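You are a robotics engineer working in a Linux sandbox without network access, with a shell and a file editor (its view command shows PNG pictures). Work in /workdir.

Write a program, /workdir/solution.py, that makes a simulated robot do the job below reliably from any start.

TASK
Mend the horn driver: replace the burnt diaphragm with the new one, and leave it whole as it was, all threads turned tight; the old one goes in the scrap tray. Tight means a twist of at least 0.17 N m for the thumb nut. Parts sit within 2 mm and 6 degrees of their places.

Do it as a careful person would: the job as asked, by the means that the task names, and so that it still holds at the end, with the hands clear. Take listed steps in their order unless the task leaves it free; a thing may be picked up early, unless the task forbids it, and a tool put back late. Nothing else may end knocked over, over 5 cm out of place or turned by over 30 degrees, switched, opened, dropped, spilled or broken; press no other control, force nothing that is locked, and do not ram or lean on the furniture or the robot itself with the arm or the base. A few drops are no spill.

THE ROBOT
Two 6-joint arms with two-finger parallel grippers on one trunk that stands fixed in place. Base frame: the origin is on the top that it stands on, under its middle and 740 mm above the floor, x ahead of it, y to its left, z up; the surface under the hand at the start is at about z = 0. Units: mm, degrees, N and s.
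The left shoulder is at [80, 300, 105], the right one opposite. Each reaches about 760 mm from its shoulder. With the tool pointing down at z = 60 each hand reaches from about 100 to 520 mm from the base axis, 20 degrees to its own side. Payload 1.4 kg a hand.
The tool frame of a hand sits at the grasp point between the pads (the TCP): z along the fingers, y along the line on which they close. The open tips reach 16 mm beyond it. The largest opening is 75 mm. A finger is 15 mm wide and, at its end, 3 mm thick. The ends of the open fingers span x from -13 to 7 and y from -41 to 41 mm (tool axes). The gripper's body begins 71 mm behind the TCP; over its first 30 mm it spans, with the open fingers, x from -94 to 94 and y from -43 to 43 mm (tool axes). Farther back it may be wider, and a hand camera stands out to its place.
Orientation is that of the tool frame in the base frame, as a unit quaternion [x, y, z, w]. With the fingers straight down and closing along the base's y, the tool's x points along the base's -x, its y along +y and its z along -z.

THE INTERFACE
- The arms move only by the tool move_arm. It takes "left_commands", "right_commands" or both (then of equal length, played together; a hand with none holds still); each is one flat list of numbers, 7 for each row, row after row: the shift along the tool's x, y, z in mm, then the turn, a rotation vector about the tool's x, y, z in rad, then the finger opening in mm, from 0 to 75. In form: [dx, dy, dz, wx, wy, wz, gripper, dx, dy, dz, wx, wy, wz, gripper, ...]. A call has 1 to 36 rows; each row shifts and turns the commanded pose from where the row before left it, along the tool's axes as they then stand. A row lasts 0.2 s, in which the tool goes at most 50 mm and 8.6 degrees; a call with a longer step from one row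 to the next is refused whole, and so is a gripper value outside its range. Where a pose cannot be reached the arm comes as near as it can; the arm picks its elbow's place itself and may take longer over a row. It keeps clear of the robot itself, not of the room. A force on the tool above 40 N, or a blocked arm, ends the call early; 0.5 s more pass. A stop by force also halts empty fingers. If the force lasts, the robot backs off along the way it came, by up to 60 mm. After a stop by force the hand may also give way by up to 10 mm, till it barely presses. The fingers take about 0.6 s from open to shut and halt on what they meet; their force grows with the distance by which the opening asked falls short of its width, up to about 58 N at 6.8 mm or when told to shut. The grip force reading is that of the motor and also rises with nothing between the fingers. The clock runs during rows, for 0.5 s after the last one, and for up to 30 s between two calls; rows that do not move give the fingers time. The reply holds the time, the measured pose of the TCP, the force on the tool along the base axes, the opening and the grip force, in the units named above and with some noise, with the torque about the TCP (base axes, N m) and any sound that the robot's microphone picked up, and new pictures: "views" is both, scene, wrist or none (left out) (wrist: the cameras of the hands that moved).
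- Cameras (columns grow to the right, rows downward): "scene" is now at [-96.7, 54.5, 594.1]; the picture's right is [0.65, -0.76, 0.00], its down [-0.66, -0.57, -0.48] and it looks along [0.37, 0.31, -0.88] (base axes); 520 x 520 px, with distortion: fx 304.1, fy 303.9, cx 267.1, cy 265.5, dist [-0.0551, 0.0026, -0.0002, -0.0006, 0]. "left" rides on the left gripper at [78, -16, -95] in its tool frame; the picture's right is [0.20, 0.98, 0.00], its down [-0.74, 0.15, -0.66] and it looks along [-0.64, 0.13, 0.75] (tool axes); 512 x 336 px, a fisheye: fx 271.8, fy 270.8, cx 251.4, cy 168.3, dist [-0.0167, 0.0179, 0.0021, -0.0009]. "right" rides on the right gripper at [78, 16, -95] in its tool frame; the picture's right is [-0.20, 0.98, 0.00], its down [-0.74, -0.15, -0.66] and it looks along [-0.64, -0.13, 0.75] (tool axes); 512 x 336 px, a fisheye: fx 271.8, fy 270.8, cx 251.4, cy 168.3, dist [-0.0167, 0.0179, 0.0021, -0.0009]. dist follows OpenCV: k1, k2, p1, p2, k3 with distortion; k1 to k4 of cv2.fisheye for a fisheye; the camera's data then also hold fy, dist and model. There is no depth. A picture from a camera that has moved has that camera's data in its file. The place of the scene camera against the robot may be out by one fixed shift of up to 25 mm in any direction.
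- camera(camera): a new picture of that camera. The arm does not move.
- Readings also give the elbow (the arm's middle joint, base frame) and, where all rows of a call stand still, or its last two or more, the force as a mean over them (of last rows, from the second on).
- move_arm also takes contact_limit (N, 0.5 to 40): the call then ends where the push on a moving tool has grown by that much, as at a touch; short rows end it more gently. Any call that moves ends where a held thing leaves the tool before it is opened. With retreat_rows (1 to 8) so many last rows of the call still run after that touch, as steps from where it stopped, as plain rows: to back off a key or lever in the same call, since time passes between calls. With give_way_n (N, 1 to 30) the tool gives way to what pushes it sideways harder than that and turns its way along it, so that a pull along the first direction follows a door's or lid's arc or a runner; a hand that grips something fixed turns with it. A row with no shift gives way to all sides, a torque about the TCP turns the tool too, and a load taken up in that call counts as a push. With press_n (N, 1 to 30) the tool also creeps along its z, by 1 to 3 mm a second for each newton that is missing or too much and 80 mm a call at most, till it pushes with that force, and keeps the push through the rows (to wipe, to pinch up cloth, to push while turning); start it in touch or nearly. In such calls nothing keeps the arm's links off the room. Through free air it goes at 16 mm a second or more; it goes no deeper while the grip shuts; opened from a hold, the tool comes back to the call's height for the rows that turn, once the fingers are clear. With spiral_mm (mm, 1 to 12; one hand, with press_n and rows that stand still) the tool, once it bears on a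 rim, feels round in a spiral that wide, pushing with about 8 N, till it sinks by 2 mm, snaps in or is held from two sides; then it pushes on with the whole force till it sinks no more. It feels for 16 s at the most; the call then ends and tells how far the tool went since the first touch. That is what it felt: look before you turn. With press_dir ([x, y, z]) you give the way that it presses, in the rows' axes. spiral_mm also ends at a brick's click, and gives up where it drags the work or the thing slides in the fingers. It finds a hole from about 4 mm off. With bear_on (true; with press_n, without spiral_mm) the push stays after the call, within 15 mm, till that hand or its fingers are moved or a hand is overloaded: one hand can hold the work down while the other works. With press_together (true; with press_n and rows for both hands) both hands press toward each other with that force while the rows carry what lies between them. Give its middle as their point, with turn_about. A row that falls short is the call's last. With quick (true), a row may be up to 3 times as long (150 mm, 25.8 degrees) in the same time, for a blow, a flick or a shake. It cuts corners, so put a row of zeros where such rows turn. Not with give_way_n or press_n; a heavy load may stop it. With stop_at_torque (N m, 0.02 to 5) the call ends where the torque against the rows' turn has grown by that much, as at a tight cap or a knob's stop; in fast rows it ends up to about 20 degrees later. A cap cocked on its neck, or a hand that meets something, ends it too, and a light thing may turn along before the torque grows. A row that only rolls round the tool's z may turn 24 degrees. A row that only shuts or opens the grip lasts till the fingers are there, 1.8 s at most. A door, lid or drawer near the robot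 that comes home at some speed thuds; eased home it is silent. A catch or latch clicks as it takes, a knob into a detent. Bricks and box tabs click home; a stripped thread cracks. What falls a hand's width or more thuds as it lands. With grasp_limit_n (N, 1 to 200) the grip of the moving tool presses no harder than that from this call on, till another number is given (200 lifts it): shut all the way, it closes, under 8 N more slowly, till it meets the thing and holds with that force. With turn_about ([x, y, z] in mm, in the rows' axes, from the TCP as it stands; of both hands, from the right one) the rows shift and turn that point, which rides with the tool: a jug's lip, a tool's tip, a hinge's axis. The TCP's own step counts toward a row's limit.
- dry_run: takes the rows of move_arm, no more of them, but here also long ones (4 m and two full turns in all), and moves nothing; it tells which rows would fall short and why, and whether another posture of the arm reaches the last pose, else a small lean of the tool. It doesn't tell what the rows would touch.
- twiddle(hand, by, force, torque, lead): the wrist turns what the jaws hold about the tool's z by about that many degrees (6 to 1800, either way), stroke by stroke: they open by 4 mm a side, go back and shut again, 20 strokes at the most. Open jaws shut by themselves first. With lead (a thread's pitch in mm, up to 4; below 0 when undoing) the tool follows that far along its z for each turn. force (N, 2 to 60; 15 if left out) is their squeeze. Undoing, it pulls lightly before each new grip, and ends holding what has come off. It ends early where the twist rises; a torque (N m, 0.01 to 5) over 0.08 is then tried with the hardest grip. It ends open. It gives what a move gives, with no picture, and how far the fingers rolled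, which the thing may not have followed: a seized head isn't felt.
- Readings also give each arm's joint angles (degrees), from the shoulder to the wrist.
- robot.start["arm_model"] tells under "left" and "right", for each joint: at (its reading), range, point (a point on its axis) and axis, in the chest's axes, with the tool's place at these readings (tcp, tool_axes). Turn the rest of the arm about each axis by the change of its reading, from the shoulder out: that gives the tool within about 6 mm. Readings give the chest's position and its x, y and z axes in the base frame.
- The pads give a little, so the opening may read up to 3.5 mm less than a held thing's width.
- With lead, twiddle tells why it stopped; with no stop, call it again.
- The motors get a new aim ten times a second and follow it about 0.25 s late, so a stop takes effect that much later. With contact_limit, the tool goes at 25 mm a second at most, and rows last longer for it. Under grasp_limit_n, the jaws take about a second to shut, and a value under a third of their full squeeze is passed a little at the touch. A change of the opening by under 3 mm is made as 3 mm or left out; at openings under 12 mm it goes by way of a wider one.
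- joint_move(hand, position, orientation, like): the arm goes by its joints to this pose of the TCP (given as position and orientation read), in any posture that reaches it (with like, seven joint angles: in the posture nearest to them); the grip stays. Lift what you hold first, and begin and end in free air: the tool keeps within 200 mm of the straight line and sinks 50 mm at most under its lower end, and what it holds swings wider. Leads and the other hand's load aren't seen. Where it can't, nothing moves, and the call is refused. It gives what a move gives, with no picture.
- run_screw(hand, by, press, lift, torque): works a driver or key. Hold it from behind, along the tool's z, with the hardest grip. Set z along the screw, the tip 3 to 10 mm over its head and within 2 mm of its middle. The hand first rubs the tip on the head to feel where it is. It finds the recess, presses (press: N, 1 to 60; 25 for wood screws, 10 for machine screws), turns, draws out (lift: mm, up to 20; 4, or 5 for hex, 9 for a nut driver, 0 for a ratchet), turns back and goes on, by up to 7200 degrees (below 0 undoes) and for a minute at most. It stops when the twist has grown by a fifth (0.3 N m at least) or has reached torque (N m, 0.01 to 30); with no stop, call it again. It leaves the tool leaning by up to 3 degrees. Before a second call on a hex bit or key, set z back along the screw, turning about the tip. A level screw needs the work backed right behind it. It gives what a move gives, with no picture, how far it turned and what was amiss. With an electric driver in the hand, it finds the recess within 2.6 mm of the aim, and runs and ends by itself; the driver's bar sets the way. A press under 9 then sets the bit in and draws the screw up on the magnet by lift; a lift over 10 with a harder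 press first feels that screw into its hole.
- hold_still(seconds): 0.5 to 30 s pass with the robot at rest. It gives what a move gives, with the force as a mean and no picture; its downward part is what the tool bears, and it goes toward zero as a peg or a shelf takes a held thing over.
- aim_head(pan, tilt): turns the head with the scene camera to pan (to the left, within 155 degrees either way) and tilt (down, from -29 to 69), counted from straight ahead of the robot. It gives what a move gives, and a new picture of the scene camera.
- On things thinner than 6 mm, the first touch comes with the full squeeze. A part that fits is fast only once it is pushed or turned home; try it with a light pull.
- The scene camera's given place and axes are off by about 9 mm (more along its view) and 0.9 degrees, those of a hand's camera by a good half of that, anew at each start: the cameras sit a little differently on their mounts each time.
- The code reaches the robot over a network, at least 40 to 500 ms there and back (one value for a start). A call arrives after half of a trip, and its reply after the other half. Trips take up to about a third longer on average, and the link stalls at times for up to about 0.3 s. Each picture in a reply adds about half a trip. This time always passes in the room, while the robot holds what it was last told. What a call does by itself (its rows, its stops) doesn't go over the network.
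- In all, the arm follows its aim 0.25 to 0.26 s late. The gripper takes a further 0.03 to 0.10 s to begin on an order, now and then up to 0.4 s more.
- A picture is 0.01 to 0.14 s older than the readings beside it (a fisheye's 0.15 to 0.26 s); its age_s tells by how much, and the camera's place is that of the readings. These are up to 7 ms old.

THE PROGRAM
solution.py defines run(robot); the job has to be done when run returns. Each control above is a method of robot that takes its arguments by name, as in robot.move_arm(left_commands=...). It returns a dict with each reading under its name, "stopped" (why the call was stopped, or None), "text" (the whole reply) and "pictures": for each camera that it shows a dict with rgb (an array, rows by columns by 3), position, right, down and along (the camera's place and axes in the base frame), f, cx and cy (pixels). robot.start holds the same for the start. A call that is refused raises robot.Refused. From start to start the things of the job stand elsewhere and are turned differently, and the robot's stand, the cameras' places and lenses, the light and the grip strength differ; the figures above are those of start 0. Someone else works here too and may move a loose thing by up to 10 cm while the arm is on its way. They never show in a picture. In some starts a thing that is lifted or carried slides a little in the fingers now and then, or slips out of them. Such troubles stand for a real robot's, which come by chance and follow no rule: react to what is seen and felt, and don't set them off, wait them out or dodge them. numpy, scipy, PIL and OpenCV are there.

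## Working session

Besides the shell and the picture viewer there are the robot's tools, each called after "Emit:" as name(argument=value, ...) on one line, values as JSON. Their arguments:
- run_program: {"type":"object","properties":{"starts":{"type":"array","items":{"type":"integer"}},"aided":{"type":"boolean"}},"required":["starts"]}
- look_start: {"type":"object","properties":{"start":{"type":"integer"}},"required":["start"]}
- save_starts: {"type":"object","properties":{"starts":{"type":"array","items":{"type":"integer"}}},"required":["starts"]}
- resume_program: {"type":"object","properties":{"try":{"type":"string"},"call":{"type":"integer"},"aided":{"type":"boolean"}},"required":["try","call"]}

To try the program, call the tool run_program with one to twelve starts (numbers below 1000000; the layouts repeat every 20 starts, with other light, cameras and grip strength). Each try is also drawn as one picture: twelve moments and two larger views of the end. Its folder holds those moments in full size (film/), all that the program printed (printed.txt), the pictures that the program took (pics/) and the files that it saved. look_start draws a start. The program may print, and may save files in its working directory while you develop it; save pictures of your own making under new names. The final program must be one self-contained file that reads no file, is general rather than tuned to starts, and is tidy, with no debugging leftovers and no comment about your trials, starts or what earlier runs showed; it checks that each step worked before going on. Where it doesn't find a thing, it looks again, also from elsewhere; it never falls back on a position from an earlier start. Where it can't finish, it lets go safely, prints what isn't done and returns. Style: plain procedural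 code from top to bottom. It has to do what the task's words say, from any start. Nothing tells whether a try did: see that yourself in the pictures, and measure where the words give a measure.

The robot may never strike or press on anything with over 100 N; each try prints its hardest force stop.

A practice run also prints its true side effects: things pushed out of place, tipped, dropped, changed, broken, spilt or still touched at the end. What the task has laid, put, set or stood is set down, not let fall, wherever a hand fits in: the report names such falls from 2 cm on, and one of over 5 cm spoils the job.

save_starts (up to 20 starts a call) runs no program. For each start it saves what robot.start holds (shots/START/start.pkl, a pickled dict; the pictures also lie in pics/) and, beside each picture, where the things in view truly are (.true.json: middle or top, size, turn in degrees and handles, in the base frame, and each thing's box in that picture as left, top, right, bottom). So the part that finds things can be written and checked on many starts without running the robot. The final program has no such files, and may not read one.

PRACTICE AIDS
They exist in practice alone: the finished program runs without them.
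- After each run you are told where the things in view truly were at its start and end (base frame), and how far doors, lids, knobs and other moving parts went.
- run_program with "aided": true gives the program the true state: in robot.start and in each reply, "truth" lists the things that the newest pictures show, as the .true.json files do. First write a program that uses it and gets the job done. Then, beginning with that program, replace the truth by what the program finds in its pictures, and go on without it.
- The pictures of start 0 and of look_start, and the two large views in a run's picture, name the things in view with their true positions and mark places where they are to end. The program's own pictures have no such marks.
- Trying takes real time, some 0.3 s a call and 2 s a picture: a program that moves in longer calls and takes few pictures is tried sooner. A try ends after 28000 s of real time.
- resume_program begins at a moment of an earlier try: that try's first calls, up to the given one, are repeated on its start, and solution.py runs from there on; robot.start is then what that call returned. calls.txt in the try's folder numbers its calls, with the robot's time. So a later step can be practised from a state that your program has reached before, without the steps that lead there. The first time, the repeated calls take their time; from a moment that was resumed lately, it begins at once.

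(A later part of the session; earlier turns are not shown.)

```bash
cd /workdir && cat src/a_geom.py src/d_arm.py
```

```text
import itertools
import math

import cv2
import numpy as np
from scipy.ndimage import binary_fill_holes
from scipy.spatial.transform import Rotation

# Sizes in mm. A shape is a list of upright drums (x, y, radius, bottom, top, edges), where
# edges names the outlines to look for: t = top rim, b = bottom rim, s = sides.
BOARD_Z = 16.0
PLATE_Z = 68.0
TRAVEL_Z = 135.0
WORK_AREA = np.array([300.0, 0, 0])
STUDS = [(56 * math.cos(a), 56 * math.sin(a)) for a in np.radians([180, 60, -60])]
MAGNET = ([(0, 0, 70, BOARD_Z, 56, ''), (0, 0, 67.4, 56, PLATE_Z, 't')]
          + [(x, y, 2.4, PLATE_Z, 81.1, 'bts') for x, y in STUDS])
DOME = (0, 0, 4, 16.6, 22, '')
# The parts. Each shows a circle of this radius and colour at the height top. It is gripped at the
# height middle, with the TCP at the height hold, and meets its seat when it is still lead above it.
# It can lie with its axis at the angles rests from the vertical.
NUT = {'name': 'thumb nut', 'top': 24.5, 'radius': 11.7, 'colour': 'brass', 'span': 12, 'symmetry': 0,
       'middle': 18.5, 'hold': 26, 'opening': 40, 'force': 50, 'lead': 2.2, 'rests': (0, 90, 180),
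       'shape': [(0, 0, 2.6, 0, 1, 'b'), (0, 0, 7.1, 0, 12.6, 'bs'), (0, 0, 12, 12.6, 24.4, 'bts'),
                 (0, 0, 10.4, 24.4, 26.2, 't')]}
CAP = {'name': 'back cap', 'top': 22, 'radius': 27.15, 'colour': 'blue', 'span': 67, 'symmetry': 120,
       'middle': 14, 'hold': 24, 'opening': 72, 'force': 35, 'lead': 13, 'rests': (0,),
       'shape': ([(0, 0, 27.15, 0, 21, 'bts'), (0, 0, 25, 21, 23.2, 't')]
                 + [(x, y, 10.6, 0, 5, 'bt') for x, y in STUDS] + [(x, y, 3.4, 4.9, 5, 't') for x, y in STUDS])}
NEW = {'name': 'new diaphragm', 'top': 16, 'radius': 22.6, 'colour': 'bright', 'span': 23, 'symmetry': 0,
       'middle': 11, 'hold': 24, 'opening': 60, 'force': 8, 'lead': 6, 'rests': (0, 90, 180),
       'shape': [(0, 0, 17.5, 0, 6, ''), (0, 0, 22.6, 6.6, 15.5, 'bts'), (0, 0, 17.2, 15.5, 16.6, 't'), DOME]}
BURNT = dict(NEW, name='burnt diaphragm', colour='brown', force=12,
             shape=[(0, 0, 17.5, 0, 7, ''), (0, 0, 22.35, 7.5, 15.5, 'bts'), (0, 0, 17.55, 15.5, 16.6, 't'), DOME])
TRAY = {'side': 94, 'floor': 20, 'rim': 42,
        'shape': [(0, 0, 50, 0, 20, '')] + [(x, y, 5, 0, 42, '') for x in range(-44, 45, 11) for y in range(-44, 45, 11)
                                            if 44 in (abs(x), abs(y))]}
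# The nuts: height of the foot when home and when off the thread, and the turn between, in degrees.
HOME_Z, FREE_Z, THREAD = 73.0, 79.0, 2160
TIGHT = 0.17
TOUCH = 9.0
# How far the hand can lean at the board before its body touches.
TILT = 42.0
# Where to slide a part to, in turn, until it sinks into its seat.
SHIFTS = [(0, 0), (0, 0), (1.3, 0), (-1.3, 0), (0, 1.3), (0, -1.3)]
# A finger's outline as its camera sees it: (x, distance from the gripping face, z).
FINGER = np.array([[7.8, 20.2, -45], [7.9, 7.4, -14.5], [7.7, 2.6, 12.2], [7.7, 0, 12.7],
                   [-5.1, -0.4, 10.5], [-55.3, 2.7, -45]])
# The front of the gripper's body and the middle of the wrist, in the tool's frame.
BODY = np.array([(x, y, -71) for x in np.linspace(-94, 94, 15) for y in np.linspace(-43, 43, 7)])
WRIST = (-44, 0, -167)
DOWN = np.diag([-1.0, 1.0, -1.0])


class Mishap(Exception):
    """A step did not work out."""


# ---------------------------------------------------------------- poses and cameras

def frame(place=(0, 0, 0), axes=np.eye(3)):
    pose = np.eye(4)
    pose[:3, :3], pose[:3, 3] = axes, place
    return pose


def turn(degrees):
    return Rotation.from_rotvec(degrees, degrees=True).as_matrix()


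def turn_of(axes):
    return Rotation.from_matrix(axes).as_rotvec(degrees=True)


def inv(pose):
    return frame(-pose[:3, :3].T @ pose[:3, 3], pose[:3, :3].T)


def apply(pose, points):
    return np.asarray(points, float) @ pose[:3, :3].T + pose[:3, 3]


def norm(vector):
    return float(np.linalg.norm(vector))


def first(items):
    return items[0]


def wrap(angle, period=360):
    return (angle + period / 2) % period - period / 2


def about_z(angle):
    return frame(axes=turn([0, 0, angle]))


def raised(pose, height):
    return frame([0, 0, height]) @ pose


def lean(pose):
    """Angle between a part's axis and the vertical."""
    return math.degrees(math.acos(np.clip(pose[2, 2], -1, 1)))


def between(pose, other):
    """Angle between the axes of two parts."""
    return lean(inv(pose) @ other)


def pitch(hold):
    """The angle between a held part's axis and the fingers."""
    return 180 - lean(hold)


def levelled(pose):
    return frame(pose[:3, 3], turn([0, 0, math.degrees(math.atan2(pose[1, 0] - pose[0, 1], pose[0, 0] + pose[1, 1]))]))


def bearing(direction):
    return math.degrees(math.atan2(direction[1], direction[0]))


def middle_of(part, pose):
    return apply(pose, [0, 0, part['middle']])


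def lowest(part, pose):
    """The height of a part's lowest point."""
    slope = math.sin(math.radians(lean(pose)))
    return min(apply(pose, [x, y, z])[2] - r * slope for x, y, r, low, high, _ in part['shape'] for z in (low, high))


def resting(part, place, axes):
    """The pose of a part with these axes that rests on place."""
    pose = frame(place - axes[:, 2] * part['middle'], axes)
    return raised(pose, place[2] - lowest(part, pose))


def righted(part, pose, angle):
    """A part's pose, turned about its middle by this angle towards the upright."""
    axis = np.cross(pose[:3, 2], [0, 0, 1])
    axes = turn(axis * angle / max(norm(axis), 1e-9)) @ pose[:3, :3]
    return frame(middle_of(part, pose) - axes[:, 2] * part['middle'], axes)


def pointed(part, pose, axis):
    """A part's pose, swung about its middle the shortest way to have this axis."""
    swing = Rotation.align_vectors([axis], [pose[:3, 2]])[0].as_matrix()
    return frame(middle_of(part, pose) - np.multiply(axis, part['middle']), swing @ pose[:3, :3])


def camera_pose(pic):
    axes = np.array([pic['right'], pic['down'], pic['along']], float).T
    return frame(pic['position'], Rotation.from_matrix(axes).as_matrix())


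def project(pic, points):
    """Pixels of points given in the camera's frame."""
    k = pic['dist']
    r = np.maximum(np.hypot(points[..., 0], points[..., 1]), 1e-9)
    if pic['model'] == 'fisheye':
        t = np.arctan2(r, points[..., 2])
        scale = t * np.polyval([k[3], k[2], k[1], k[0], 1], t * t) / r
    else:
        t = np.minimum(r / np.maximum(points[..., 2], 1e-6), 2.0)
        scale = t * np.polyval([k[4], k[1], k[0], 1], t * t) / r
    return points[..., :2] * scale[..., None] * [pic['f'], pic['fy']] + [pic['cx'], pic['cy']]


def rays(pic, pixels):
    """Unit directions of pixels in the camera's frame."""
    k = pic['dist']
    xy = (np.asarray(pixels, float) - [pic['cx'], pic['cy']]) / [pic['f'], pic['fy']]
    t = d = np.maximum(np.linalg.norm(xy, axis=-1, keepdims=True), 1e-9)
    fisheye = pic['model'] == 'fisheye'
    for _ in range(8):
        t = d / np.polyval([k[3], k[2], k[1], k[0], 1] if fisheye else [k[4], k[1], k[0], 1], t * t)
    t = t if fisheye else np.arctan(t)
    return np.concatenate([np.sin(t) * xy / d, np.cos(t)], -1)


def sample(image, pixels):
    flat = pixels.reshape(-1, pixels.shape[-2], 2).astype(np.float32)
    values = cv2.remap(image, flat, None, cv2.INTER_LINEAR, borderMode=cv2.BORDER_REPLICATE)
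    return values.reshape(pixels.shape[:-1] + image.shape[2:])


def tone(pic):
    if 'tone' not in pic:
        lifted = 16 * np.sqrt(np.asarray(pic['rgb'], np.float32) + 6)
        pic['tone'] = cv2.GaussianBlur(lifted, (0, 0), 0.7)
    return pic['tone']


# ---------------------------------------------------------------- one arm
# An arm is a dict. Its true pose is the read one plus an error that is learnt from its camera:
# steady offsets of the joints and of the room, and a rest that holds until the next picture.
# Its wrist stays behind a fence, the x at which the board ends: tall things stand beyond.

RADII = np.arange(100, 521, 15)


def new_arm(robot, name):
    side = 1 if name == 'left' else -1
    axes = np.array([[0.2031 * side, 0.9791, 0], [-0.7383, 0.1532 * side, -0.6569], [-0.6432, 0.1334 * side, 0.754]])
    mount = frame([78, -16 * side, -95.5], Rotation.from_matrix(axes.T).as_matrix())
    spread = np.array([1.5, 1, 1, 1, 2, 2, 4, 15, 15, 3, 4.0])
    arm = {'robot': robot, 'name': name, 'reply': robot.start, 'grip': 75.0, 'mount': mount, 'calibrated': False,
           'model': {key: np.array(value, float) for key, value in robot.start['arm_model'][name].items()},
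           'chest': frame(robot.start['chest position'], np.array(robot.start['chest axes'], float).T),
           'offsets': np.zeros(11), 'doubt': np.diag(spread ** 2), 'rest': np.zeros(6),
           'held': None, 'hold': None, 'meant': None, 'fence': math.inf}
    arm['base'] = apply(arm['chest'], arm['model']['point'][0])[:2]
    arm['home'] = read_pose(arm)[:3, 3]
    arm['ceilings'] = [next((z for z in np.arange(TRAVEL_Z, 20, -10)
                             if reaches(arm, upright([*arm['base'] + [r, 0], z + 5], 0))), 0.0) for r in RADII]
    return arm


def reading(arm, what):
    return np.array(arm['reply'][arm['name'] + '_' + what], float)


def read_pose(arm):
    return frame(reading(arm, 'position'), Rotation.from_quat(reading(arm, 'orientation')).as_matrix())


def chain(arm, angles):
    """The tool's pose at these joint angles, and how a degree of each joint shifts and turns it."""
    model, link, joints = arm['model'], arm['chest'], []
    for point, axis, change in zip(model['point'], model['axis'], angles - model['at']):
        joints.append((apply(link, point), link[:3, :3] @ axis))
        axes = turn(axis * change)
        link = link @ frame(point - axes @ point, axes)
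    pose = link @ frame(model['tcp'], model['tool_axes'].T)
    points, axes = np.array(joints).transpose(1, 0, 2)
    return pose, np.c_[np.radians(np.cross(axes, pose[:3, 3] - points)), axes].T


def difference(pose, goal):
    return np.r_[goal[:3, 3] - pose[:3, 3], turn_of(goal[:3, :3] @ pose[:3, :3].T)]


def displaced(pose, by):
    return frame(pose[:3, 3] + by[:3], turn(by[3:]) @ pose[:3, :3])


def joints_for(arm, goal, angles):
    for _ in range(12):
        pose, slopes = chain(arm, angles)
        step = np.linalg.solve(slopes.T @ slopes + 1e-3 * np.eye(7), slopes.T @ difference(pose, goal))
        angles = angles + step / max(1.0, np.abs(step).max() / 25)
        if np.abs(step).max() < 0.3:
            break
    return angles


def error_slopes(arm, angles):
    pose, slopes = chain(arm, angles)
    return np.c_[slopes, np.eye(6)[:, :3], np.r_[np.radians(np.cross([0, 0, 1], pose[:3, 3])), 0, 0, 1]]


def error_at(arm, angles):
    return error_slopes(arm, angles) @ arm['offsets'] + arm['rest']


def tool(arm):
    return displaced(read_pose(arm), error_at(arm, reading(arm, 'joint angles')))


def camera(arm):
    return tool(arm) @ arm['mount']


def learn(arm, true):
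    """Take in a measured true pose of the tool."""
    slopes, doubt = error_slopes(arm, reading(arm, 'joint angles')), arm['doubt']
    error = difference(read_pose(arm), true)
    gain = doubt @ slopes.T @ np.linalg.inv(slopes @ doubt @ slopes.T + np.diag([4, 4, 4, 0.5, 0.5, 0.8]))
    arm['offsets'] = arm['offsets'] + gain @ (error - slopes @ arm['offsets'])
    arm['doubt'] = doubt - gain @ slopes @ doubt
    arm['rest'] = error - slopes @ arm['offsets']


def upright(place, yaw):
    return frame(place, turn([0, 0, yaw]) @ DOWN)


def yaw_of(pose):
    return math.degrees(math.atan2(-pose[0, 1], pose[1, 1]))


def heading(arm, place):
    """The yaw at which the wrist is in the middle of its range over this place."""
    return math.degrees(math.atan2(place[1] - arm['base'][1], place[0] - arm['base'][0]))


def twist(arm, pose):
    return wrap(yaw_of(pose) - heading(arm, pose[:3, 3]))


def reaches(arm, pose):
    angles = joints_for(arm, pose, arm['model']['at'])
    low, high = arm['model']['range'].T
    margin = np.minimum((high - low) / 2 - 0.5, 1.0)
    return gap(chain(arm, angles)[0], pose)[0] < 1 and bool(np.all((angles > low + margin) & (angles < high - margin)))


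def ceiling(arm, place):
    """How high the hand can travel over this place, pointing down."""
    return float(np.interp(norm(place[:2] - arm['base']), RADII, arm['ceilings'], 0, 0))


def gap(pose, goal):
    by = difference(pose, goal)
    return norm(by[:3]), norm(by[3:])


def rows_along(arm, poses, step=25.0, angle=7.0, start=None):
    """Rows that take the tool from where it is, or from start, through these true poses."""
    here, angles, rows = tool(arm) if start is None else start, reading(arm, 'joint angles'), []
    last = displaced(here, -error_at(arm, angles))
    for goal in poses:
        by = difference(here, goal)
        count = max(1, math.ceil(max(norm(by[:3]) / step, norm(by[3:]) / angle)))
        for k in range(1, count + 1):
            pose = displaced(here, by * k / count)
            angles = joints_for(arm, displaced(pose, -error_at(arm, angles)), angles)
            aim = displaced(pose, -error_at(arm, angles))
            change, last = inv(last) @ aim, aim
            rows.append([*change[:3, 3], *np.radians(turn_of(change[:3, :3]))])
        here = goal
    return rows


def still(count):
    return [[0.0] * 6] * count


def commands(arm, rows):
    return {arm['name'] + '_commands': [float(value) for row in rows for value in [*row, arm['grip']]]}


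def clear_of_body(arm, pose):
    """Whether the arm gets down to this pose, with some room, without meeting the robot itself."""
    inward = arm['base'] - pose[:2, 3]
    if norm(inward) > 220:
        return True
    pose = frame([*6 * inward / norm(inward), -4]) @ pose
    rows = rows_along(arm, [upright([*pose[:2, 3], TRAVEL_Z - 20], yaw_of(pose)), pose], 500, 120)
    return 'fall short' not in arm['robot'].dry_run(**commands(arm, rows))['text']


def play(arm, rows, **options):
    """Run rows. Tells whether a torque limit ended them; any other stop, or a lost part, is a mishap."""
    options = {name: value for name, value in options.items() if value is not None}
    for start in range(0, len(rows), 36):
        arm['reply'] = arm['robot'].move_arm(**commands(arm, rows[start:start + 36]), **options)
        stopped, arm['meant'] = arm['reply']['stopped'] or '', None
        if arm['held'] and ('left the tool' in stopped or reading(arm, 'width') < arm['held']['radius']):
            part, arm['held'] = arm['held'], None
            last = levelled(tool(arm) @ arm['hold'])
            part.update(pose=raised(last, BOARD_Z - last[2, 3]), fitted=False)
            raise Mishap('the %s slipped out of the fingers' % part['name'])
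        if 'leant on' in arm['reply']['text']:
            arm['fence'] = min(arm['fence'], apply(tool(arm), WRIST)[0]) - 10
            raise Mishap('the arm touched something')
        if stopped and 'torque' not in stopped:
            raise Mishap(stopped)
        if stopped:
            return True
    return False


def move(arm, goal, within=3.0, tries=5, **options):
    """Go to goal, and make up for the soft joints until the readings are within so many mm of it."""
    for _ in range(tries):
        distance, angle = gap(tool(arm), goal)
        if distance <= within and angle <= max(within, 1.5):
            break
        play(arm, rows_along(arm, [goal]), **options)


def station(arm, pose):
    """The place over which the upright hand stands before it goes down to pose, and after."""
    return min((apply(pose, [0, 0, -back]) for back in (25, 100)), key=lambda place: norm(place[:2] - arm['base']))


def rise(arm):
    here = tool(arm)
    place = station(arm, here)
    if here[2, 3] < ceiling(arm, place) - 8:
        out = here @ frame([0, 0, -25])
        top = upright([*place[:2], ceiling(arm, place)], yaw_of(here))
        play(arm, rows_along(arm, [out, top] if top[2, 3] > out[2, 3] else [top]))
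        move(arm, top, 8, 2)


def travel(arm, place, yaw):
    """Rise, and go over place at the travelling height."""
    rise(arm)
    here = tool(arm)
    ends = np.array([[*here[:2, 3], twist(arm, here)], [*place[:2], wrap(yaw - heading(arm, place))]])
    count = math.ceil(max(norm(ends[1, :2] - ends[0, :2]) / 24, abs(ends[1, 2] - ends[0, 2]) / 6.5, 1))
    poses = [upright([*p[:2], ceiling(arm, p)], heading(arm, p) + p[2]) for p in np.linspace(*ends, count + 1)[1:]]
    play(arm, rows_along(arm, poses, 35, 8))
    move(arm, poses[-1], 8, 2)


def lower(arm, goal, lead, depth):
    """Feel the way down to goal until the tool bears on something, or is depth below goal. The tool
    is kept on goal's vertical until it is lead above it. Gives the height over goal at the end."""
    heights = [tool(arm)[2, 3] - goal[2, 3]]
    for _ in range(40):
        free = heights[-1] > lead + 0.5 and reading(arm, 'wrist_force')[2] < 3
        play(arm, rows_along(arm, [raised(goal, heights[-1] - 2) if free else raised(tool(arm), -2)]))
        heights.append(tool(arm)[2, 3] - goal[2, 3])
        stalled = len(heights) > 2 and heights[-3] - heights[-1] < 1 and reading(arm, 'wrist_force')[2] > 4
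        if stalled or heights[-1] < -depth:
            break
    return heights[-1]


def set_grip(arm, opening, force=200):
    arm['grip'] = float(opening)
    play(arm, still(2), grasp_limit_n=force)


def picture(arm, rows=()):
    play(arm, [*rows, *still(1)], views='wrist')
    return dict(arm['reply']['pictures'][arm['name']], mount=arm['mount'], width=float(reading(arm, 'width')))


def calibrate(arm):
    """Find where the camera sits against the fingers."""
    pics = []
    for opening in (45, 75):
        set_grip(arm, opening)
        pics.append(picture(arm))
    mount, share = fit_mount(pics, arm['mount'])
    if share > 0.6:
        arm.update(mount=mount, calibrated=True)
```

```bash
cd /workdir && cat src/f_handle.py
```

```text
# ---------------------------------------------------------------- picking up and putting down

def finger_points(opening):
    return np.array([(x, side * (opening / 2 + y), z)
                     for z, back, thick in ((15, -7, 3), (0, -18, 5), (-15, -30, 8), (-30, -43, 13), (-45, -56, 20))
                     for x in np.linspace(back, 8, 5) for y in (0, thick) for side in (1, -1)])


def clearances(things, hands, points, ground):
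    """For each pose of the hand, how near these of its points come to what stands higher than ground."""
    hands, nearest = np.array(hands), np.full(len(hands), 99.0)
    points = points @ hands[:, :3, :3].transpose(0, 2, 1) + hands[:, None, :3, 3]
    for shape, pose in things:
        local = apply(inv(pose), points)
        for x, y, r, _, high, _ in shape:
            if pose[2, 3] + high > ground + 4:
                away = np.maximum(np.hypot(local[..., 0] - x, local[..., 1] - y) - r, local[..., 2] - high)
                nearest = np.minimum(nearest, away.min(1))
    return nearest


def freest(job, arm, part, ground, hands, needed, costs=0.0):
    """The numbers of those poses that the hand can take with the room needed, the freest first."""
    things = obstacles(job, part)
    body = clearances(things, hands, BODY, ground)
    room = np.minimum(clearances(things, hands, finger_points(part['opening']), ground), body)
    view = clearances(things, hands, np.linspace([12, 0, 5], arm['mount'][:3, 3], 12), ground)
    twists = np.abs([twist(arm, hand) for hand in hands])
    costs = costs + 8 * np.maximum(12 - np.minimum(room, np.maximum(view, 4)), 0) + 30 * np.maximum(2 - room, 0)
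    for k in np.argsort(costs + 0.3 * twists):
        forward = max(apply(hands[k], WRIST)[0], apply(hands[k], BODY)[:, 0].max() - 70)
        fits = room[k] > needed and body[k] > 2 and twists[k] < 100 and forward < arm['fence']
        if fits and reaches(arm, hands[k]) and clear_of_body(arm, hands[k]):
            yield k


def gripping(part, pose, axis, angle, tilt):
    """The pose of the tool round a part: turned by angle from one of its axes, and leaning by tilt."""
    axes = turn([0, 0, bearing(pose[:3, axis]) + angle]) @ turn([0, tilt, 0]) @ DOWN
    hand = frame(middle_of(part, pose), axes) @ frame([0, 0, part['middle'] - part['hold']])
    return raised(hand, max(0, lowest(part, pose) + 19 - hand[2, 3]))


def best_grip(job, arm, part, pose):
    """How to grip a part: across its axis and as nearly from its top as there is room for.
    A nut that lies on its side can also be taken by its ends."""
    axis, leaning = 2 if 30 < lean(pose) < 150 else 0, lean(pose) * (5 < lean(pose) < TILT)
    start = (bearing(pose[:3, 2]) - bearing(pose[:3, axis])) * (lean(pose) > 5)
    grips, hands, costs = [], [], []
    for angle in start + np.arange(0, 360, 15):
        for tilt in (0,) if part['fitted'] else {0, leaning, -leaning, 20, -20, TILT, -TILT}:
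            hand = gripping(part, pose, axis, angle, tilt)
            hold = inv(hand) @ pose
            skew = math.degrees(math.asin(min(abs(hold[1, 2]), 1)))
            seated = job['driver'] @ part['seat'] @ inv(hold)
            stays = not part['symmetry'] or pitch(hold) > 8 or abs(twist(arm, seated)) < 95
            if stays and (skew < 12 or skew > 80 and is_nut(part)):
                grips.append((axis, angle, tilt))
                hands.append(hand)
                costs.append(70 * sum(pitch(hold) > limit for limit in (8, 52, 142)) + 0.3 * abs(tilt) + min(skew, 15))
    return next((grips[k] for k in freest(job, arm, part, lowest(part, pose), hands, -10, np.array(costs))), None)


def grip_turns(job, arm, part, pose):
    """Whether a fallen part at pose would be gripped so that it can be turned towards the upright."""
    grip = best_grip(job, arm, part, pose)
    return grip and pitch(inv(gripping(part, pose, *grip)) @ pose) < lean(pose) - 35


def best_release(job, arm, spot, tilt=TILT):
    """The pose of the tool, leaning by tilt at most, that puts the held part on spot as nearly upright
    as it can. A part that stays on its side or head is laid so that the next grip can turn it."""
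    part, hold = arm['held'], arm['hold']
    rest = next((angle for angle in part['rests'] if pitch(hold) - tilt < angle + 10), 0)
    pose = righted(part, frame(axes=DOWN) @ hold, np.clip(pitch(hold) - rest, -tilt, tilt))
    start = bearing(spot[:3, 0]) - bearing(pose[:3, 0])
    poses = [resting(part, spot[:3, 3], turn([0, 0, start + angle]) @ pose[:3, :3])
             for angle in range(0, 360, part['symmetry'] or 15)]
    hands = [pose @ inv(hold) for pose in poses]
    for k in freest(job, arm, part, spot[2, 3], hands, 4 if pitch(hold) > 10 else 0):
        if not rest or not tilt or rest < lean(part['pose']) - 45:
            return hands[k]
        if all(grip_turns(job, arm, part, resting(part, spot[:3, 3], turn([0, 0, error]) @ poses[k][:3, :3]))
               for error in (-12, 12)):
            return hands[k]
    return None


def take_hold(arm, part, pose):
    set_grip(arm, 0, part['force'])
    if abs(reading(arm, 'width') - 2 * part['radius'] + 0.5) > 3.5 or reading(arm, 'finger_force') < 3:
        raise Mishap('the fingers missed the %s' % part['name'])
    hold = inv(tool(arm)) @ pose
    if is_nut(part) and (reading(arm, 'width') > 24.2) != (abs(hold[1, 2]) > 0.7):
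        raise Mishap('the thumb nut sits askew in the fingers')
    hold[1, 3] = -hold[1, 2] * part['hold'] / 2
    arm.update(held=part, hold=hold)
    part.update(pose=pose, fitted=False)


def grasp(job, arm, part):
    """Take a part from its seat or from where it lies, and lift it."""
    grip = best_grip(job, arm, part, pose_of(job, part))
    if not grip:
        raise Mishap('the hand cannot reach the %s' % part['name'])

    def goal():
        return gripping(part, pose_of(job, part), *grip)

    arm['grip'] = part['opening']
    go_over(job, arm, station(arm, goal()), yaw_of(goal()))
    for height, within in ((45, 6), (24, 3), (0, 1.5)):
        if goal()[2, 3] + height < tool(arm)[2, 3]:
            move(arm, raised(goal(), height), within, contact_limit=None if height else TOUCH)
        if part['fitted']:
            see_driver(job)
        else:
            see_part(job, arm, part)
    move(arm, goal(), 1.5, 3, contact_limit=TOUCH)
    if gap(tool(arm), goal())[0] > 6:
        raise Mishap('the hand does not get down to the %s' % part['name'])
    take_hold(arm, part, pose_of(job, part))
    see_held(arm, picture(arm))
    rise(arm)


def free_spots(job, part, near, arms):
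    """Poses on the bare board with room for the part and in reach of these arms, those close to near first."""
    grid, bare = job['board']
    free = bare.copy()
    kept = [(other['shape'], other['spot']) for other in job['parts'] if 'spot' in other and other is not part]
    for shape, pose in obstacles(job, part) + kept:
        for x, y, r, _, _, _ in shape:
            free[np.linalg.norm(grid - apply(pose, [x, y, 0])[:2], axis=2) < r + 4] = 0
    room = 3 * cv2.distanceTransform(free, cv2.DIST_L2, 5)
    away = np.array([np.linalg.norm(grid - arm['base'], axis=2) for arm in arms])
    height = np.min([np.interp(radii, RADII, arm['ceilings'], 0, 0) for radii, arm in zip(away, arms)], 0)
    cost = np.linalg.norm(grid - near[:2], axis=2) + TRAVEL_Z - height + 3 * np.maximum(180 - away.min(0), 0)
    options = []
    for angle in range(0, part['symmetry'] or 1, 30):
        spare = room - part['radius'] - 24
        for x, y, r, _, _, _ in part['shape']:
            u, v = np.round(apply(about_z(angle), [x, y, 0])[:2] / 3).astype(int)
            spare = np.minimum(spare, np.roll(room, (-v, -u), (0, 1)) - r - 12)
        merit = 8 * np.minimum(spare, 0) - cost - 1e4 * ((height < 85) | (spare < -14))
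        options += [(value, angle, cell) for cell, value in peaks(merit, 8, 30) if value > -1e4]
    return [frame([*grid[cell], BOARD_Z]) @ about_z(angle) for _, angle, cell in sorted(options, reverse=True)]


def let_go(arm):
    part, pose = arm['held'], tool(arm) @ arm['hold']
    part['pose'] = righted(part, pose, min((lean(pose) - angle for angle in part['rests']), key=abs))
    play(arm, [[0, 0, -2.5, 0, 0, 0]])
    arm['held'] = None
    set_grip(arm, part['opening'] - 4)


def put_down(job, arm, goal, anyhow=False):
    """Let the held part go with the tool at goal. Where it doesn't meet the ground there, lift it again,
    unless it is to be let go anyhow, at any touch."""
    pose = goal @ arm['hold']
    move(arm, raised(goal, 14), 3)
    see_held(arm, picture(arm))
    turned = gap(goal, pose @ inv(arm['hold']))[1]
    if turned < 8:
        goal = pose @ inv(arm['hold'])
    level = 25 if anyhow else 5 if arm is job['arm'] and pitch(arm['hold']) < 20 else 12
    landed = False
    if turned < 20 or anyhow:
        move(arm, raised(goal, 8 if level < 10 else 12), 2.5, 3)
        landed = abs(lower(arm, goal, 2, level + 1)) < level
    if landed:
        let_go(arm)
    else:
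        rise(arm)
    return landed


def set_aside(job, arm, arms=None):
    """Put the held part down on a free place of the board."""
    part, misses = arm['held'], 0
    spots = free_spots(job, part, (tool(arm) if arms is None else job['driver'])[:3, 3], arms or [arm])
    part.pop('spot', None)
    for tilt, spot in itertools.product((TILT, 0), spots):
        goal = best_release(job, arm, spot, tilt) if misses < 4 else None
        if goal is None:
            continue
        go_over(job, arm, station(arm, goal), yaw_of(goal))
        if lean(goal) < 170:
            move(arm, raised(goal, 50), 8, 2)
        if put_down(job, arm, goal, misses > 1):
            see_part(job, arm, part)
            rise(arm)
            return
        misses += 1
        grid, bare = job['board']
        bare[np.linalg.norm(grid - spot[:2, 3], axis=2) < 10] = 0
    raise Mishap('no place was found for the %s' % part['name'])


def within_reach(job, part):
    """Find a loose part; where only the other hand reaches it, that hand passes it on over the board."""
    for _ in range(3):
        arm = locate(job, part)
        if arm is job['arm']:
            return
        grasp(job, arm, part)
        set_aside(job, arm, job['arms'])
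    raise Mishap('the %s stays out of reach' % part['name'])


def pick_up(job, part, askew=10):
    """Take a part from its top, askew by so many degrees at most. One that has fallen over is first
    stood up, a quarter turn at a time."""
    arm = job['arm']
    for _ in range(7):
        if arm['held'] is part:
            if pitch(arm['hold']) <= askew:
                return
            set_aside(job, arm)
        if not part['fitted']:
            within_reach(job, part)
        grasp(job, arm, part)
    raise Mishap('the %s could not be stood up' % part['name'])


def lay_in_tray(job):
    arm = job['arm']
    for _ in range(5):
        if job['tray'] is None:
            find_tray(job)
        place = job['tray'][:3, 3]
        go_over(job, arm, place)
        for height in (75, 40, 0):
            job['tray'] = tray_in(picture(arm), camera(arm), place, 180)
            if job['tray'] is None or norm(job['tray'][:3, 3] - place) > 30:
                break
            if height:
                place = job['tray'][:3, 3]
                goal = best_release(job, arm, raised(job['tray'], TRAY['floor']), 0)
                if goal is None:
                    raise Mishap('the hand cannot reach the scrap tray')
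                move(arm, raised(goal, min(height, ceiling(arm, place) - 45)), 3)
            elif put_down(job, arm, goal):
                rise(arm)
                return
    raise Mishap('the burnt diaphragm could not be laid in the tray')


def slide_in(job, part, goal):
    """Slide the held part towards its seat, bearing lightly on the rim, until it sinks in."""
    arm, sunk = job['arm'], False
    asked = tool(arm)[:2, 3]
    for shift in np.repeat(SHIFTS, 4, 0):
        here = tool(arm)[:3, 3]
        way = goal()[:2, 3] + shift - here[:2]
        step = np.r_[way * np.clip(2 * norm(way), 1, 3) / max(norm(way), 0.4),
                     np.clip(reading(arm, 'wrist_force')[2] - 5, -2, 1)]
        see_driver(job, rows=rows_along(arm, [frame(here + step, goal()[:3, :3])]))
        asked = asked + step[:2]
        sunk = tool(arm)[2, 3] - goal()[2, 3] < part['lead'] - min(3, part['lead'] / 2)
        if sunk or norm(asked - here[:2]) > 35:
            break
    play(arm, rows_along(arm, [frame([*0.5 * (tool(arm)[:2, 3] - asked), 0]) @ tool(arm)]))
    return sunk


def bring_to_seat(job, part, wrist):
    """Bring the held part down into its seat; tells whether it got there. A nut is first set down
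    beside its thread, since the height of that touch tells best how far it is from the camera."""
    arm, nut = job['arm'], is_nut(part)
    place = (job['driver'] @ part['seat'])[:3, 3]
    angle = heading(arm, place) + wrist - yaw_of(job['driver'] @ part['seat'] @ inv(arm['hold']))

    def goal():
        if pitch(arm['hold']) > 18:
            raise Mishap('the %s has turned in the fingers' % part['name'])
        return job['driver'] @ part['seat'] @ about_z(0 if part['symmetry'] else angle) @ inv(arm['hold'])

    aside = frame([0, 3 * nut, 0])
    go_over(job, arm, goal()[:3, 3], yaw_of(goal()))
    see_driver(job)
    for height, within in ((14, 3), (7, 1.5)):
        move(arm, raised(goal(), part['lead'] + height) @ aside, within)
        see_driver(job)
    height = lower(arm, goal() @ aside, part['lead'], 5)
    if height < 3 and not nut:
        return True
    see_driver(job)
    error = tool(arm)[2, 3] - goal()[2, 3] - part['lead']
    if abs(error) > 5:
        return False
    sight = apply(arm['hold'], [0, 0, part['top']]) - arm['mount'][:3, 3]
    arm['hold'] = frame(sight / sight[2] * error * (not part['symmetry'])) @ arm['hold']
    return slide_in(job, part, goal) and (nut or lower(arm, goal(), part['lead'], 5) < 3)


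def fit_part(job, part):
    """Put the diaphragm or the cap in its seat, and see that it sits there."""
    pick_up(job, part)
    if not any(bring_to_seat(job, part, 0) for _ in range(2)):
        raise Mishap('the %s does not go into its seat' % part['name'])
    let_go(job['arm'])
    part['fitted'] = True
    move(job['arm'], raised(tool(job['arm']), 20), 6)
    off = see_seated(job, part, [2, 2, 2, 3, 3, 3])
    if norm(apply(off, [0, 0, part['top']]) - [0, 0, part['top']]) > 4 or lean(off) > 5:
        part.update(pose=pose_of(job, part) @ off, fitted=False)
        raise Mishap('the %s sits badly' % part['name'])
```

```bash
cd /workdir && cat src/e_see.py
```

```text
# ---------------------------------------------------------------- knowing where things are
# A part is either fitted, and then sits at its seat in the driver's frame, or held, or lies at its pose.

def new_job(robot):
    nuts = [dict(NUT, fitted=True, pose=None, seat=frame([x, y, HOME_Z])) for x, y in STUDS]
    cap = dict(CAP, fitted=True, pose=None, seat=frame([0, 0, PLATE_Z]))
    burnt = dict(BURNT, fitted=True, pose=None, seat=frame([0, 0, PLATE_Z - 6]))
    new = dict(NEW, fitted=False, pose=None, seat=burnt['seat'])
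    return {'robot': robot, 'arms': [new_arm(robot, 'left'), new_arm(robot, 'right')], 'arm': None,
            'nuts': nuts, 'cap': cap, 'burnt': burnt, 'new': new, 'parts': nuts + [cap, burnt, new],
            'driver': None, 'driver seen': False, 'tray': None, 'scene shift': np.zeros(3), 'board': None}


def is_nut(part):
    return part['name'] == NUT['name']


def pose_of(job, part):
    return job['driver'] @ part['seat'] if part['fitted'] else part['pose']


def driver_shape(job, without=None):
    fitted = [part for part in job['parts'] if part['fitted'] and part is not without]
    return MAGNET + [drum for part in fitted for drum in moved(part['shape'], *part['seat'][:3, 3])]


def obstacles(job, without):
    """Shapes and poses of the driver, the tray and the parts that lie about."""
    held = [arm['held'] for arm in job['arms']] + [without]
    things = [(part['shape'], part['pose']) for part in job['parts']
              if not part['fitted'] and not any(part is other for other in held)]
    things += [(driver_shape(job, without), job['driver']), (TRAY['shape'], job['tray'])]
    return [(shape, pose) for shape, pose in things if pose is not None]


def covers_of(job, part, view):
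    """What may hide a loose part from a camera."""
    return [(shape, inv(view) @ pose) for shape, pose in obstacles(job, part)]


def scene_views(job):
    """Pictures of the scene camera and its poses: as the head stands, then turned to either side."""
    robot = job['robot']
    for pan in (None, 30, -10, 65, -50):
        reply = robot.camera(camera='scene') if pan is None else robot.aim_head(pan=pan, tilt=58)
        pic = dict(reply['pictures']['scene'])
        yield pic, frame(job['scene shift']) @ camera_pose(pic)


def go_home(arm):
    if norm(tool(arm)[:2, 3] - arm['home'][:2]) > 30:
        travel(arm, arm['home'], heading(arm, arm['home']))


def go_over(job, arm, place, yaw=None):
    """Send the other hand out of the way and this one over place."""
    for other in job['arms']:
        if other is not arm:
            go_home(other)
    travel(arm, place, heading(arm, place) if yaw is None else yaw)
    if not arm['calibrated'] and not arm['held']:
        calibrate(arm)


def turned_nut(arm, pic):
    """The hold of a nut that is not upright in the fingers, or was not; else None."""
    was = arm['hold']
    axes = [turn([0, angle, 0])[:, 2] for angle in range(0, 360, 10)] + [[0, 1, 0], [0, -1, 0]]
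    kinds = [(0, [inv(arm['mount']) @ pointed(NUT, was, axis)]) for axis in axes]
    for pose in nuts_among(pic, [kinds + [(-0.06, [inv(arm['mount']) @ was])]], [], 12)[:1]:
        if max(pitch(arm['mount'] @ pose), pitch(was)) > 20:
            return arm['mount'] @ pose
    return None


def see_held(arm, pic):
    """Measure whether the held part has slid in the fingers; gives what it covers in the picture."""
    part = arm['held']
    if not part:
        return []
    guess, pivot = inv(arm['mount']) @ arm['hold'], (0, 0, part['top'])
    pose, share = fit(pic, part['shape'], guess, [0.8, 0.8, 1.5, 2, 2, 2], 8, pivot=pivot)
    if is_nut(part) and (share < 0.6 or pitch(arm['hold']) > 20 or roughness(pic, pose) > 0.5):
        hold = turned_nut(arm, pic)
        if hold is not None:
            arm['hold'] = hold
            return [(part['shape'], inv(arm['mount']) @ hold)]
    if share < 0.6:
        wide = fit(pic, part['shape'], guess, [4, 4, 6, 10, 10, 10], 30, pivot=pivot)
        pose, share = wide if wide[1] > share + 0.1 else (pose, share)
    was, now = apply(guess, pivot), apply(pose, pivot)
    if share > 0.45:
        slid = part['symmetry'] or norm(now - was) > 0.8 or gap(pose, guess)[1] > 2
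        arm['hold'] = arm['mount'] @ (pose if slid else frame(now * norm(was) / norm(now) - was) @ guess)
    return [(part['shape'], pose)]


def see_driver(job, without=None, rows=()):
    """Take a picture, after these rows, and learn from it where the hand is against the driver."""
    arm = job['arm']
    pic = picture(arm, rows)
    covers = see_held(arm, pic)
    if without:
        covers.append((without['shape'], inv(camera(arm)) @ pose_of(job, without)))
    guess, shape = inv(camera(arm)) @ job['driver'], driver_shape(job, without)
    pose, share = fit(pic, shape, guess, [4, 4, 3, 0.7, 0.7, 0.25 if arm['held'] else 0.7], 14, covers, (0, 0, 80))
    if share < 0.6:
        pose, share = fit(pic, shape, guess, [4, 4, 3, 1.5, 1.5, 2], 14, covers, (0, 0, 80), 8)
    distance, angle = gap(pose @ frame([0, 0, 80]), guess @ frame([0, 0, 80]))
    if share < 0.55 or distance > 12 or angle > 8:
        job['driver seen'] = False
        raise Mishap('the driver is not where it was')
    learn(arm, job['driver'] @ inv(pose) @ inv(arm['mount']))
    return pic


def glimpse_driver(job, arm, pic):
    """Where a picture happens to show the driver well, learn from it where the hand is."""
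    guess, shape = inv(camera(arm)) @ job['driver'], driver_shape(job)
    if in_view(pic, shape, guess, []) > 0.4:
        pose, share = fit(pic, shape, guess, [8, 8, 4, 1, 1, 1.5], 30, pivot=(0, 0, 80))
        if share > 0.65:
            learn(arm, job['driver'] @ inv(pose) @ inv(arm['mount']))


def driver_in(job, pic, view, middle, span, near):
    """The driver's pose in a picture, or None."""
    mark, foot = (CAP, PLATE_Z) if job['cap']['fitted'] else ({'top': PLATE_Z, 'radius': 67.4, 'colour': 'bright'}, 0)
    axes = np.eye(3) if job['driver'] is None else job['driver'][:3, :3]
    slack = [8, 8, 8, 3, 3, 3] if near else [4, 4, 15, 1, 1, 3]
    for place in likely_places(pic, view, mark, foot, middle, span)[0]:
        guess = inv(view) @ frame([*place[:2], 0], axes)
        pose, share = fit(pic, driver_shape(job), guess, slack, 10 * near, see_held(job['arm'], pic) if near else [],
                          (0, 0, 80), 60)
        if share > 0.6:
            return view @ pose
    return None


def grounded(pose):
    return frame([*apply(pose, [0, 0, 80])[:2], 0], levelled(pose)[:3, :3])


def find_driver(job):
    """Find the driver from the head, then closely with the hand that is nearer to it."""
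    fresh = job['board'] is None
    for pic, view in scene_views(job):
        rough = driver_in(job, pic, view, WORK_AREA, 450, False)
        if rough is None:
            for arm in job['arms']:
                go_home(arm)
            continue
        rough = job['driver'] = grounded(rough)
        arm = job['arm'] = job['arm'] or nearer_arm(job, rough[:3, 3])
        go_over(job, arm, rough[:3, 3])
        near = picture(arm)
        close = driver_in(job, near, camera(arm), rough[:3, 3], 100, True)
        if close is None:
            continue
        job['driver'] = frame(grounded(close)[:3, 3], (rough if fresh else grounded(close))[:3, :3])
        learn(arm, job['driver'] @ inv(close) @ tool(arm))
        if fresh:
            job['scene shift'] = job['driver'][:3, 3] - rough[:3, 3]
            view = frame(job['scene shift']) @ view
            job['board'] = bare_board(pic, view, job['driver'], driver_shape(job))
            for each in job['arms']:
                each['fence'] = job['board'][0][job['board'][1] > 0][:, 0].max() + 5
            trays = [tray_in(*sight, job['driver'][:3, 3], 300) for sight in ((pic, view), (near, camera(arm)))]
            job['tray'] = next((pose for pose in trays if pose is not None), None)
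        job['driver seen'] = True
        return
    raise Mishap('the driver was not found')


def postures(part, place, angle, step):
    """The ways in which a part may lie at place with its axis at this angle from the vertical."""
    return [resting(part, place, turn([0, 0, way]) @ turn([0, angle, 0]))
            for way in range(0, 360, step if angle % 180 else 360)]


def can_rest(job, place):
    """Whether there is something to rest on at place: the driver's plate, the board or the table."""
    grid, bare = job['board']
    away = norm(place[:2] - job['driver'][:2, 3])
    if place[2] > BOARD_Z:
        return away < 75
    on_board = bare[np.linalg.norm(grid - place[:2], axis=2) < 12].all()
    inside = 40 < place[0] < job['arm']['fence'] + 60 and arm_for(job, place)
    return away > 65 and inside and (place[2] > 0 or not on_board)


def nut_at(job, pic, view, nut, places, expected=()):
    """The pose of a loose nut that a picture shows at one of these places, or None.
    Expected poses are preferred."""
    others = [other for other in job['parts'] if other is not nut and pose_of(job, other) is not None]

    def vacant(point):
        return all(norm(point - middle_of(other, pose_of(job, other))) > other['radius'] + 6 for other in others)

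    def kinds(place):
        for angle, step, doubt in ((0, 0, 0), (90, 10, 0), (180, 0, 0), (45, 30, 0.06), (135, 30, 0.06)):
            poses = [inv(view) @ pose for pose in postures(nut, place, angle, step)]
            yield from ((doubt, poses[k:k + 12]) for k in range(0, len(poses), 12))
        yield from ((-0.08, [inv(view) @ pose]) for pose in expected)

    poses = nuts_among(pic, [list(kinds(place)) for place in places], covers_of(job, nut, view), 14)
    return next((view @ pose for pose in poses if vacant(middle_of(nut, view @ pose))), None)


def part_in(job, arm, part, middle, span):
    """The pose of a loose part within span of middle, from a new picture of this hand, or None."""
    pic = picture(arm)
    glimpse_driver(job, arm, pic)
    view = camera(arm)
    covers = covers_of(job, part, view)

    def judged(guess, slack):
        pose, share = fit(pic, part['shape'], guess, slack, 12, covers, (0, 0, part['top']), part['symmetry'] / 2)
        if coloured(pic, part, pose, covers) < 0.2:
            return 0.0, None
        steady = min(abs(lean(view @ pose) - angle) for angle in part['rests']) < 8
        return share * min(1.0, 0.4 + in_view(pic, part['shape'], pose, covers)) + 0.05 * steady, view @ pose

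    levels = [likely_places(pic, view, part, foot, middle, span) for foot in (BOARD_Z, 0.0, PLATE_Z)]
    circles, patches = ([place for level in levels for place in level[k] if can_rest(job, place)] for k in (0, 1))
    if is_nut(part):
        return nut_at(job, pic, view, part, patches)
    found = [(0.65, None)]
    for place in circles:
        found.append(judged(inv(view) @ frame(place), [5, 5, 4, 3, 3, 3]))
        if found[-1][0] > 0.85:
            return found[-1][1]
    guesses = [inv(view) @ pose for place in circles + patches for angle in range(0, max(part['rests'][-1], 60) + 1, 30)
               for pose in postures(part, place, angle, 30)]
    guesses = [guess for guess in guesses if coloured(pic, part, guess, covers) > 0.12]
    guesses.sort(key=lambda guess: -on_edges(pic, part['shape'], guess, covers, 12).max())
    found += [judged(guess, [8, 8, 8, 12, 12, 3]) for guess in guesses[:12]]
    return max(found, key=first)[1]


def places_to_look(job, part):
    last = None if part['pose'] is None else part['pose'][:3, 3]
    if last is not None:
        yield last
    middle = job['driver'][:3, 3] if last is None else last
    for pic, view in scene_views(job):
        circles, patches = likely_places(pic, view, part, BOARD_Z, *((WORK_AREA, 400) if last is None else (last, 200)))
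        yield from circles[:2] + patches[:2]
    for radius, count in ((100, 6), (220, 10)):
        for way in np.linspace(0, 2 * np.pi, count, endpoint=False):
            yield middle + [radius * math.cos(way), radius * math.sin(way), 0]


def nearer_arm(job, place):
    return min(job['arms'], key=lambda arm: norm(place[:2] - arm['base']))


def arm_for(job, place, height=75):
    """The working arm if it can stand so high over place, else the nearer one; None if place is far from both."""
    arm = job['arm'] if ceiling(job['arm'], place) >= height else nearer_arm(job, place)
    return arm if norm(place[:2] - arm['base']) < 490 else None


def look_for(job, part, place, likely):
    """Look for a loose part round place, from three sides if it is likely there, and note its pose.
    Gives the arm that saw it, or None."""
    arm = arm_for(job, place, 50 if likely else 75)
    if not arm:
        return None
    way = place[:2] - arm['base']
    stand = arm['base'] + way * np.clip(norm(way), 150, 410 if likely else 360) / norm(way)
    stand[0] = min(stand[0], arm['fence'] - 40)
    for wrist in (0, 70, -70) if likely else (0,):
        go_over(job, arm, stand, heading(arm, stand) + wrist)
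        pose = part_in(job, arm, part, place, 130)
        if pose is not None:
            turned = turn_of((inv(pose) @ part['pose'])[:3, :3])[2] if part['symmetry'] else 0
            part['pose'] = pose @ about_z(turned - wrap(turned, part['symmetry'] or 360))
            return arm
    return None


def locate(job, part):
    """Find a loose part; gives the arm whose hand is then over it."""
    tried, last = [], part['pose']
    for place in places_to_look(job, part):
        if any(norm(place[:2] - there[:2]) < 25 for there in tried):
            continue
        likely = last is not None and not tried
        tried.append(place)
        for _ in range(3):
            arm = look_for(job, part, place, likely)
            if not arm:
                break
            near, place, likely = norm(part['pose'][:2, 3] - place[:2]) < 40, part['pose'][:3, 3], True
            if near and (ceiling(arm, place) >= 50 or arm is nearer_arm(job, place)):
                return arm
    part['pose'] = last
    raise Mishap('the %s was not found' % part['name'])


def see_part(job, arm, part):
    """Take a picture and correct the pose of a loose part under the hand."""
    pic = picture(arm)
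    view, was = camera(arm), part['pose']
    guess, covers = inv(view) @ was, covers_of(job, part, view)
    shown = in_view(pic, part['shape'], guess, covers)
    if is_nut(part) and shown > 0.7:
        pose = nut_at(job, pic, view, part, [np.r_[middle_of(part, was)[:2], lowest(part, was)]], [was])
        if pose is not None and between(pose, was) > 25:
            part['pose'] = pose
            raise Mishap('the thumb nut lies another way')
        if pose is not None and lean(was) > 25:
            part['pose'] = frame(middle_of(part, pose) - middle_of(part, was)) @ was
    if shown < 0.3 or is_nut(part) and lean(was) > 25:
        return
    slack = [5, 5, 2, 3, 3, 2] if lean(was) < 45 else [5, 5, 4, 5, 5, 2]
    pose, share = fit(pic, part['shape'], guess, slack, 16, covers, (0, 0, part['top']), 4 * bool(part['symmetry']))
    if share < 0.5:
        raise Mishap('the %s is not where it was' % part['name'])
    part['pose'] = view @ pose


def see_seated(job, part, slack):
    """How a fitted part sits against its seat."""
    arm, nut = job['arm'], is_nut(part)
    for again in (False, True):
        if again:
            rise(arm)
        pic = see_driver(job, part if again or not nut else None)
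        view = inv(camera(arm))
        guess = view @ pose_of(job, part)
        covers = [(driver_shape(job, part)[len(MAGNET):], view @ job['driver'])] if nut else []
        pose, share = fit(pic, part['shape'], guess, np.add(slack, 3 * again), 8 + 12 * again, covers,
                          (0, 0, part['top']))
        if share > 0.45 and again and nut:
            raise Mishap('the hand was not over the thumb nut')
        if share > 0.45:
            return inv(guess) @ pose
    part.update(pose=pose_of(job, part), fitted=False)
    raise Mishap('the %s is not on its seat' % part['name'])


def find_tray(job):
    for pic, view in scene_views(job):
        job['tray'] = tray_in(pic, view, WORK_AREA, 550)
        if job['tray'] is not None:
            return
        place = job['driver'][:3, 3] + [0, -math.copysign(130, job['arm']['base'][1]), 0]
        if ceiling(job['arm'], place) > 100:
            go_over(job, job['arm'], place)
    raise Mishap('the scrap tray was not found')
```

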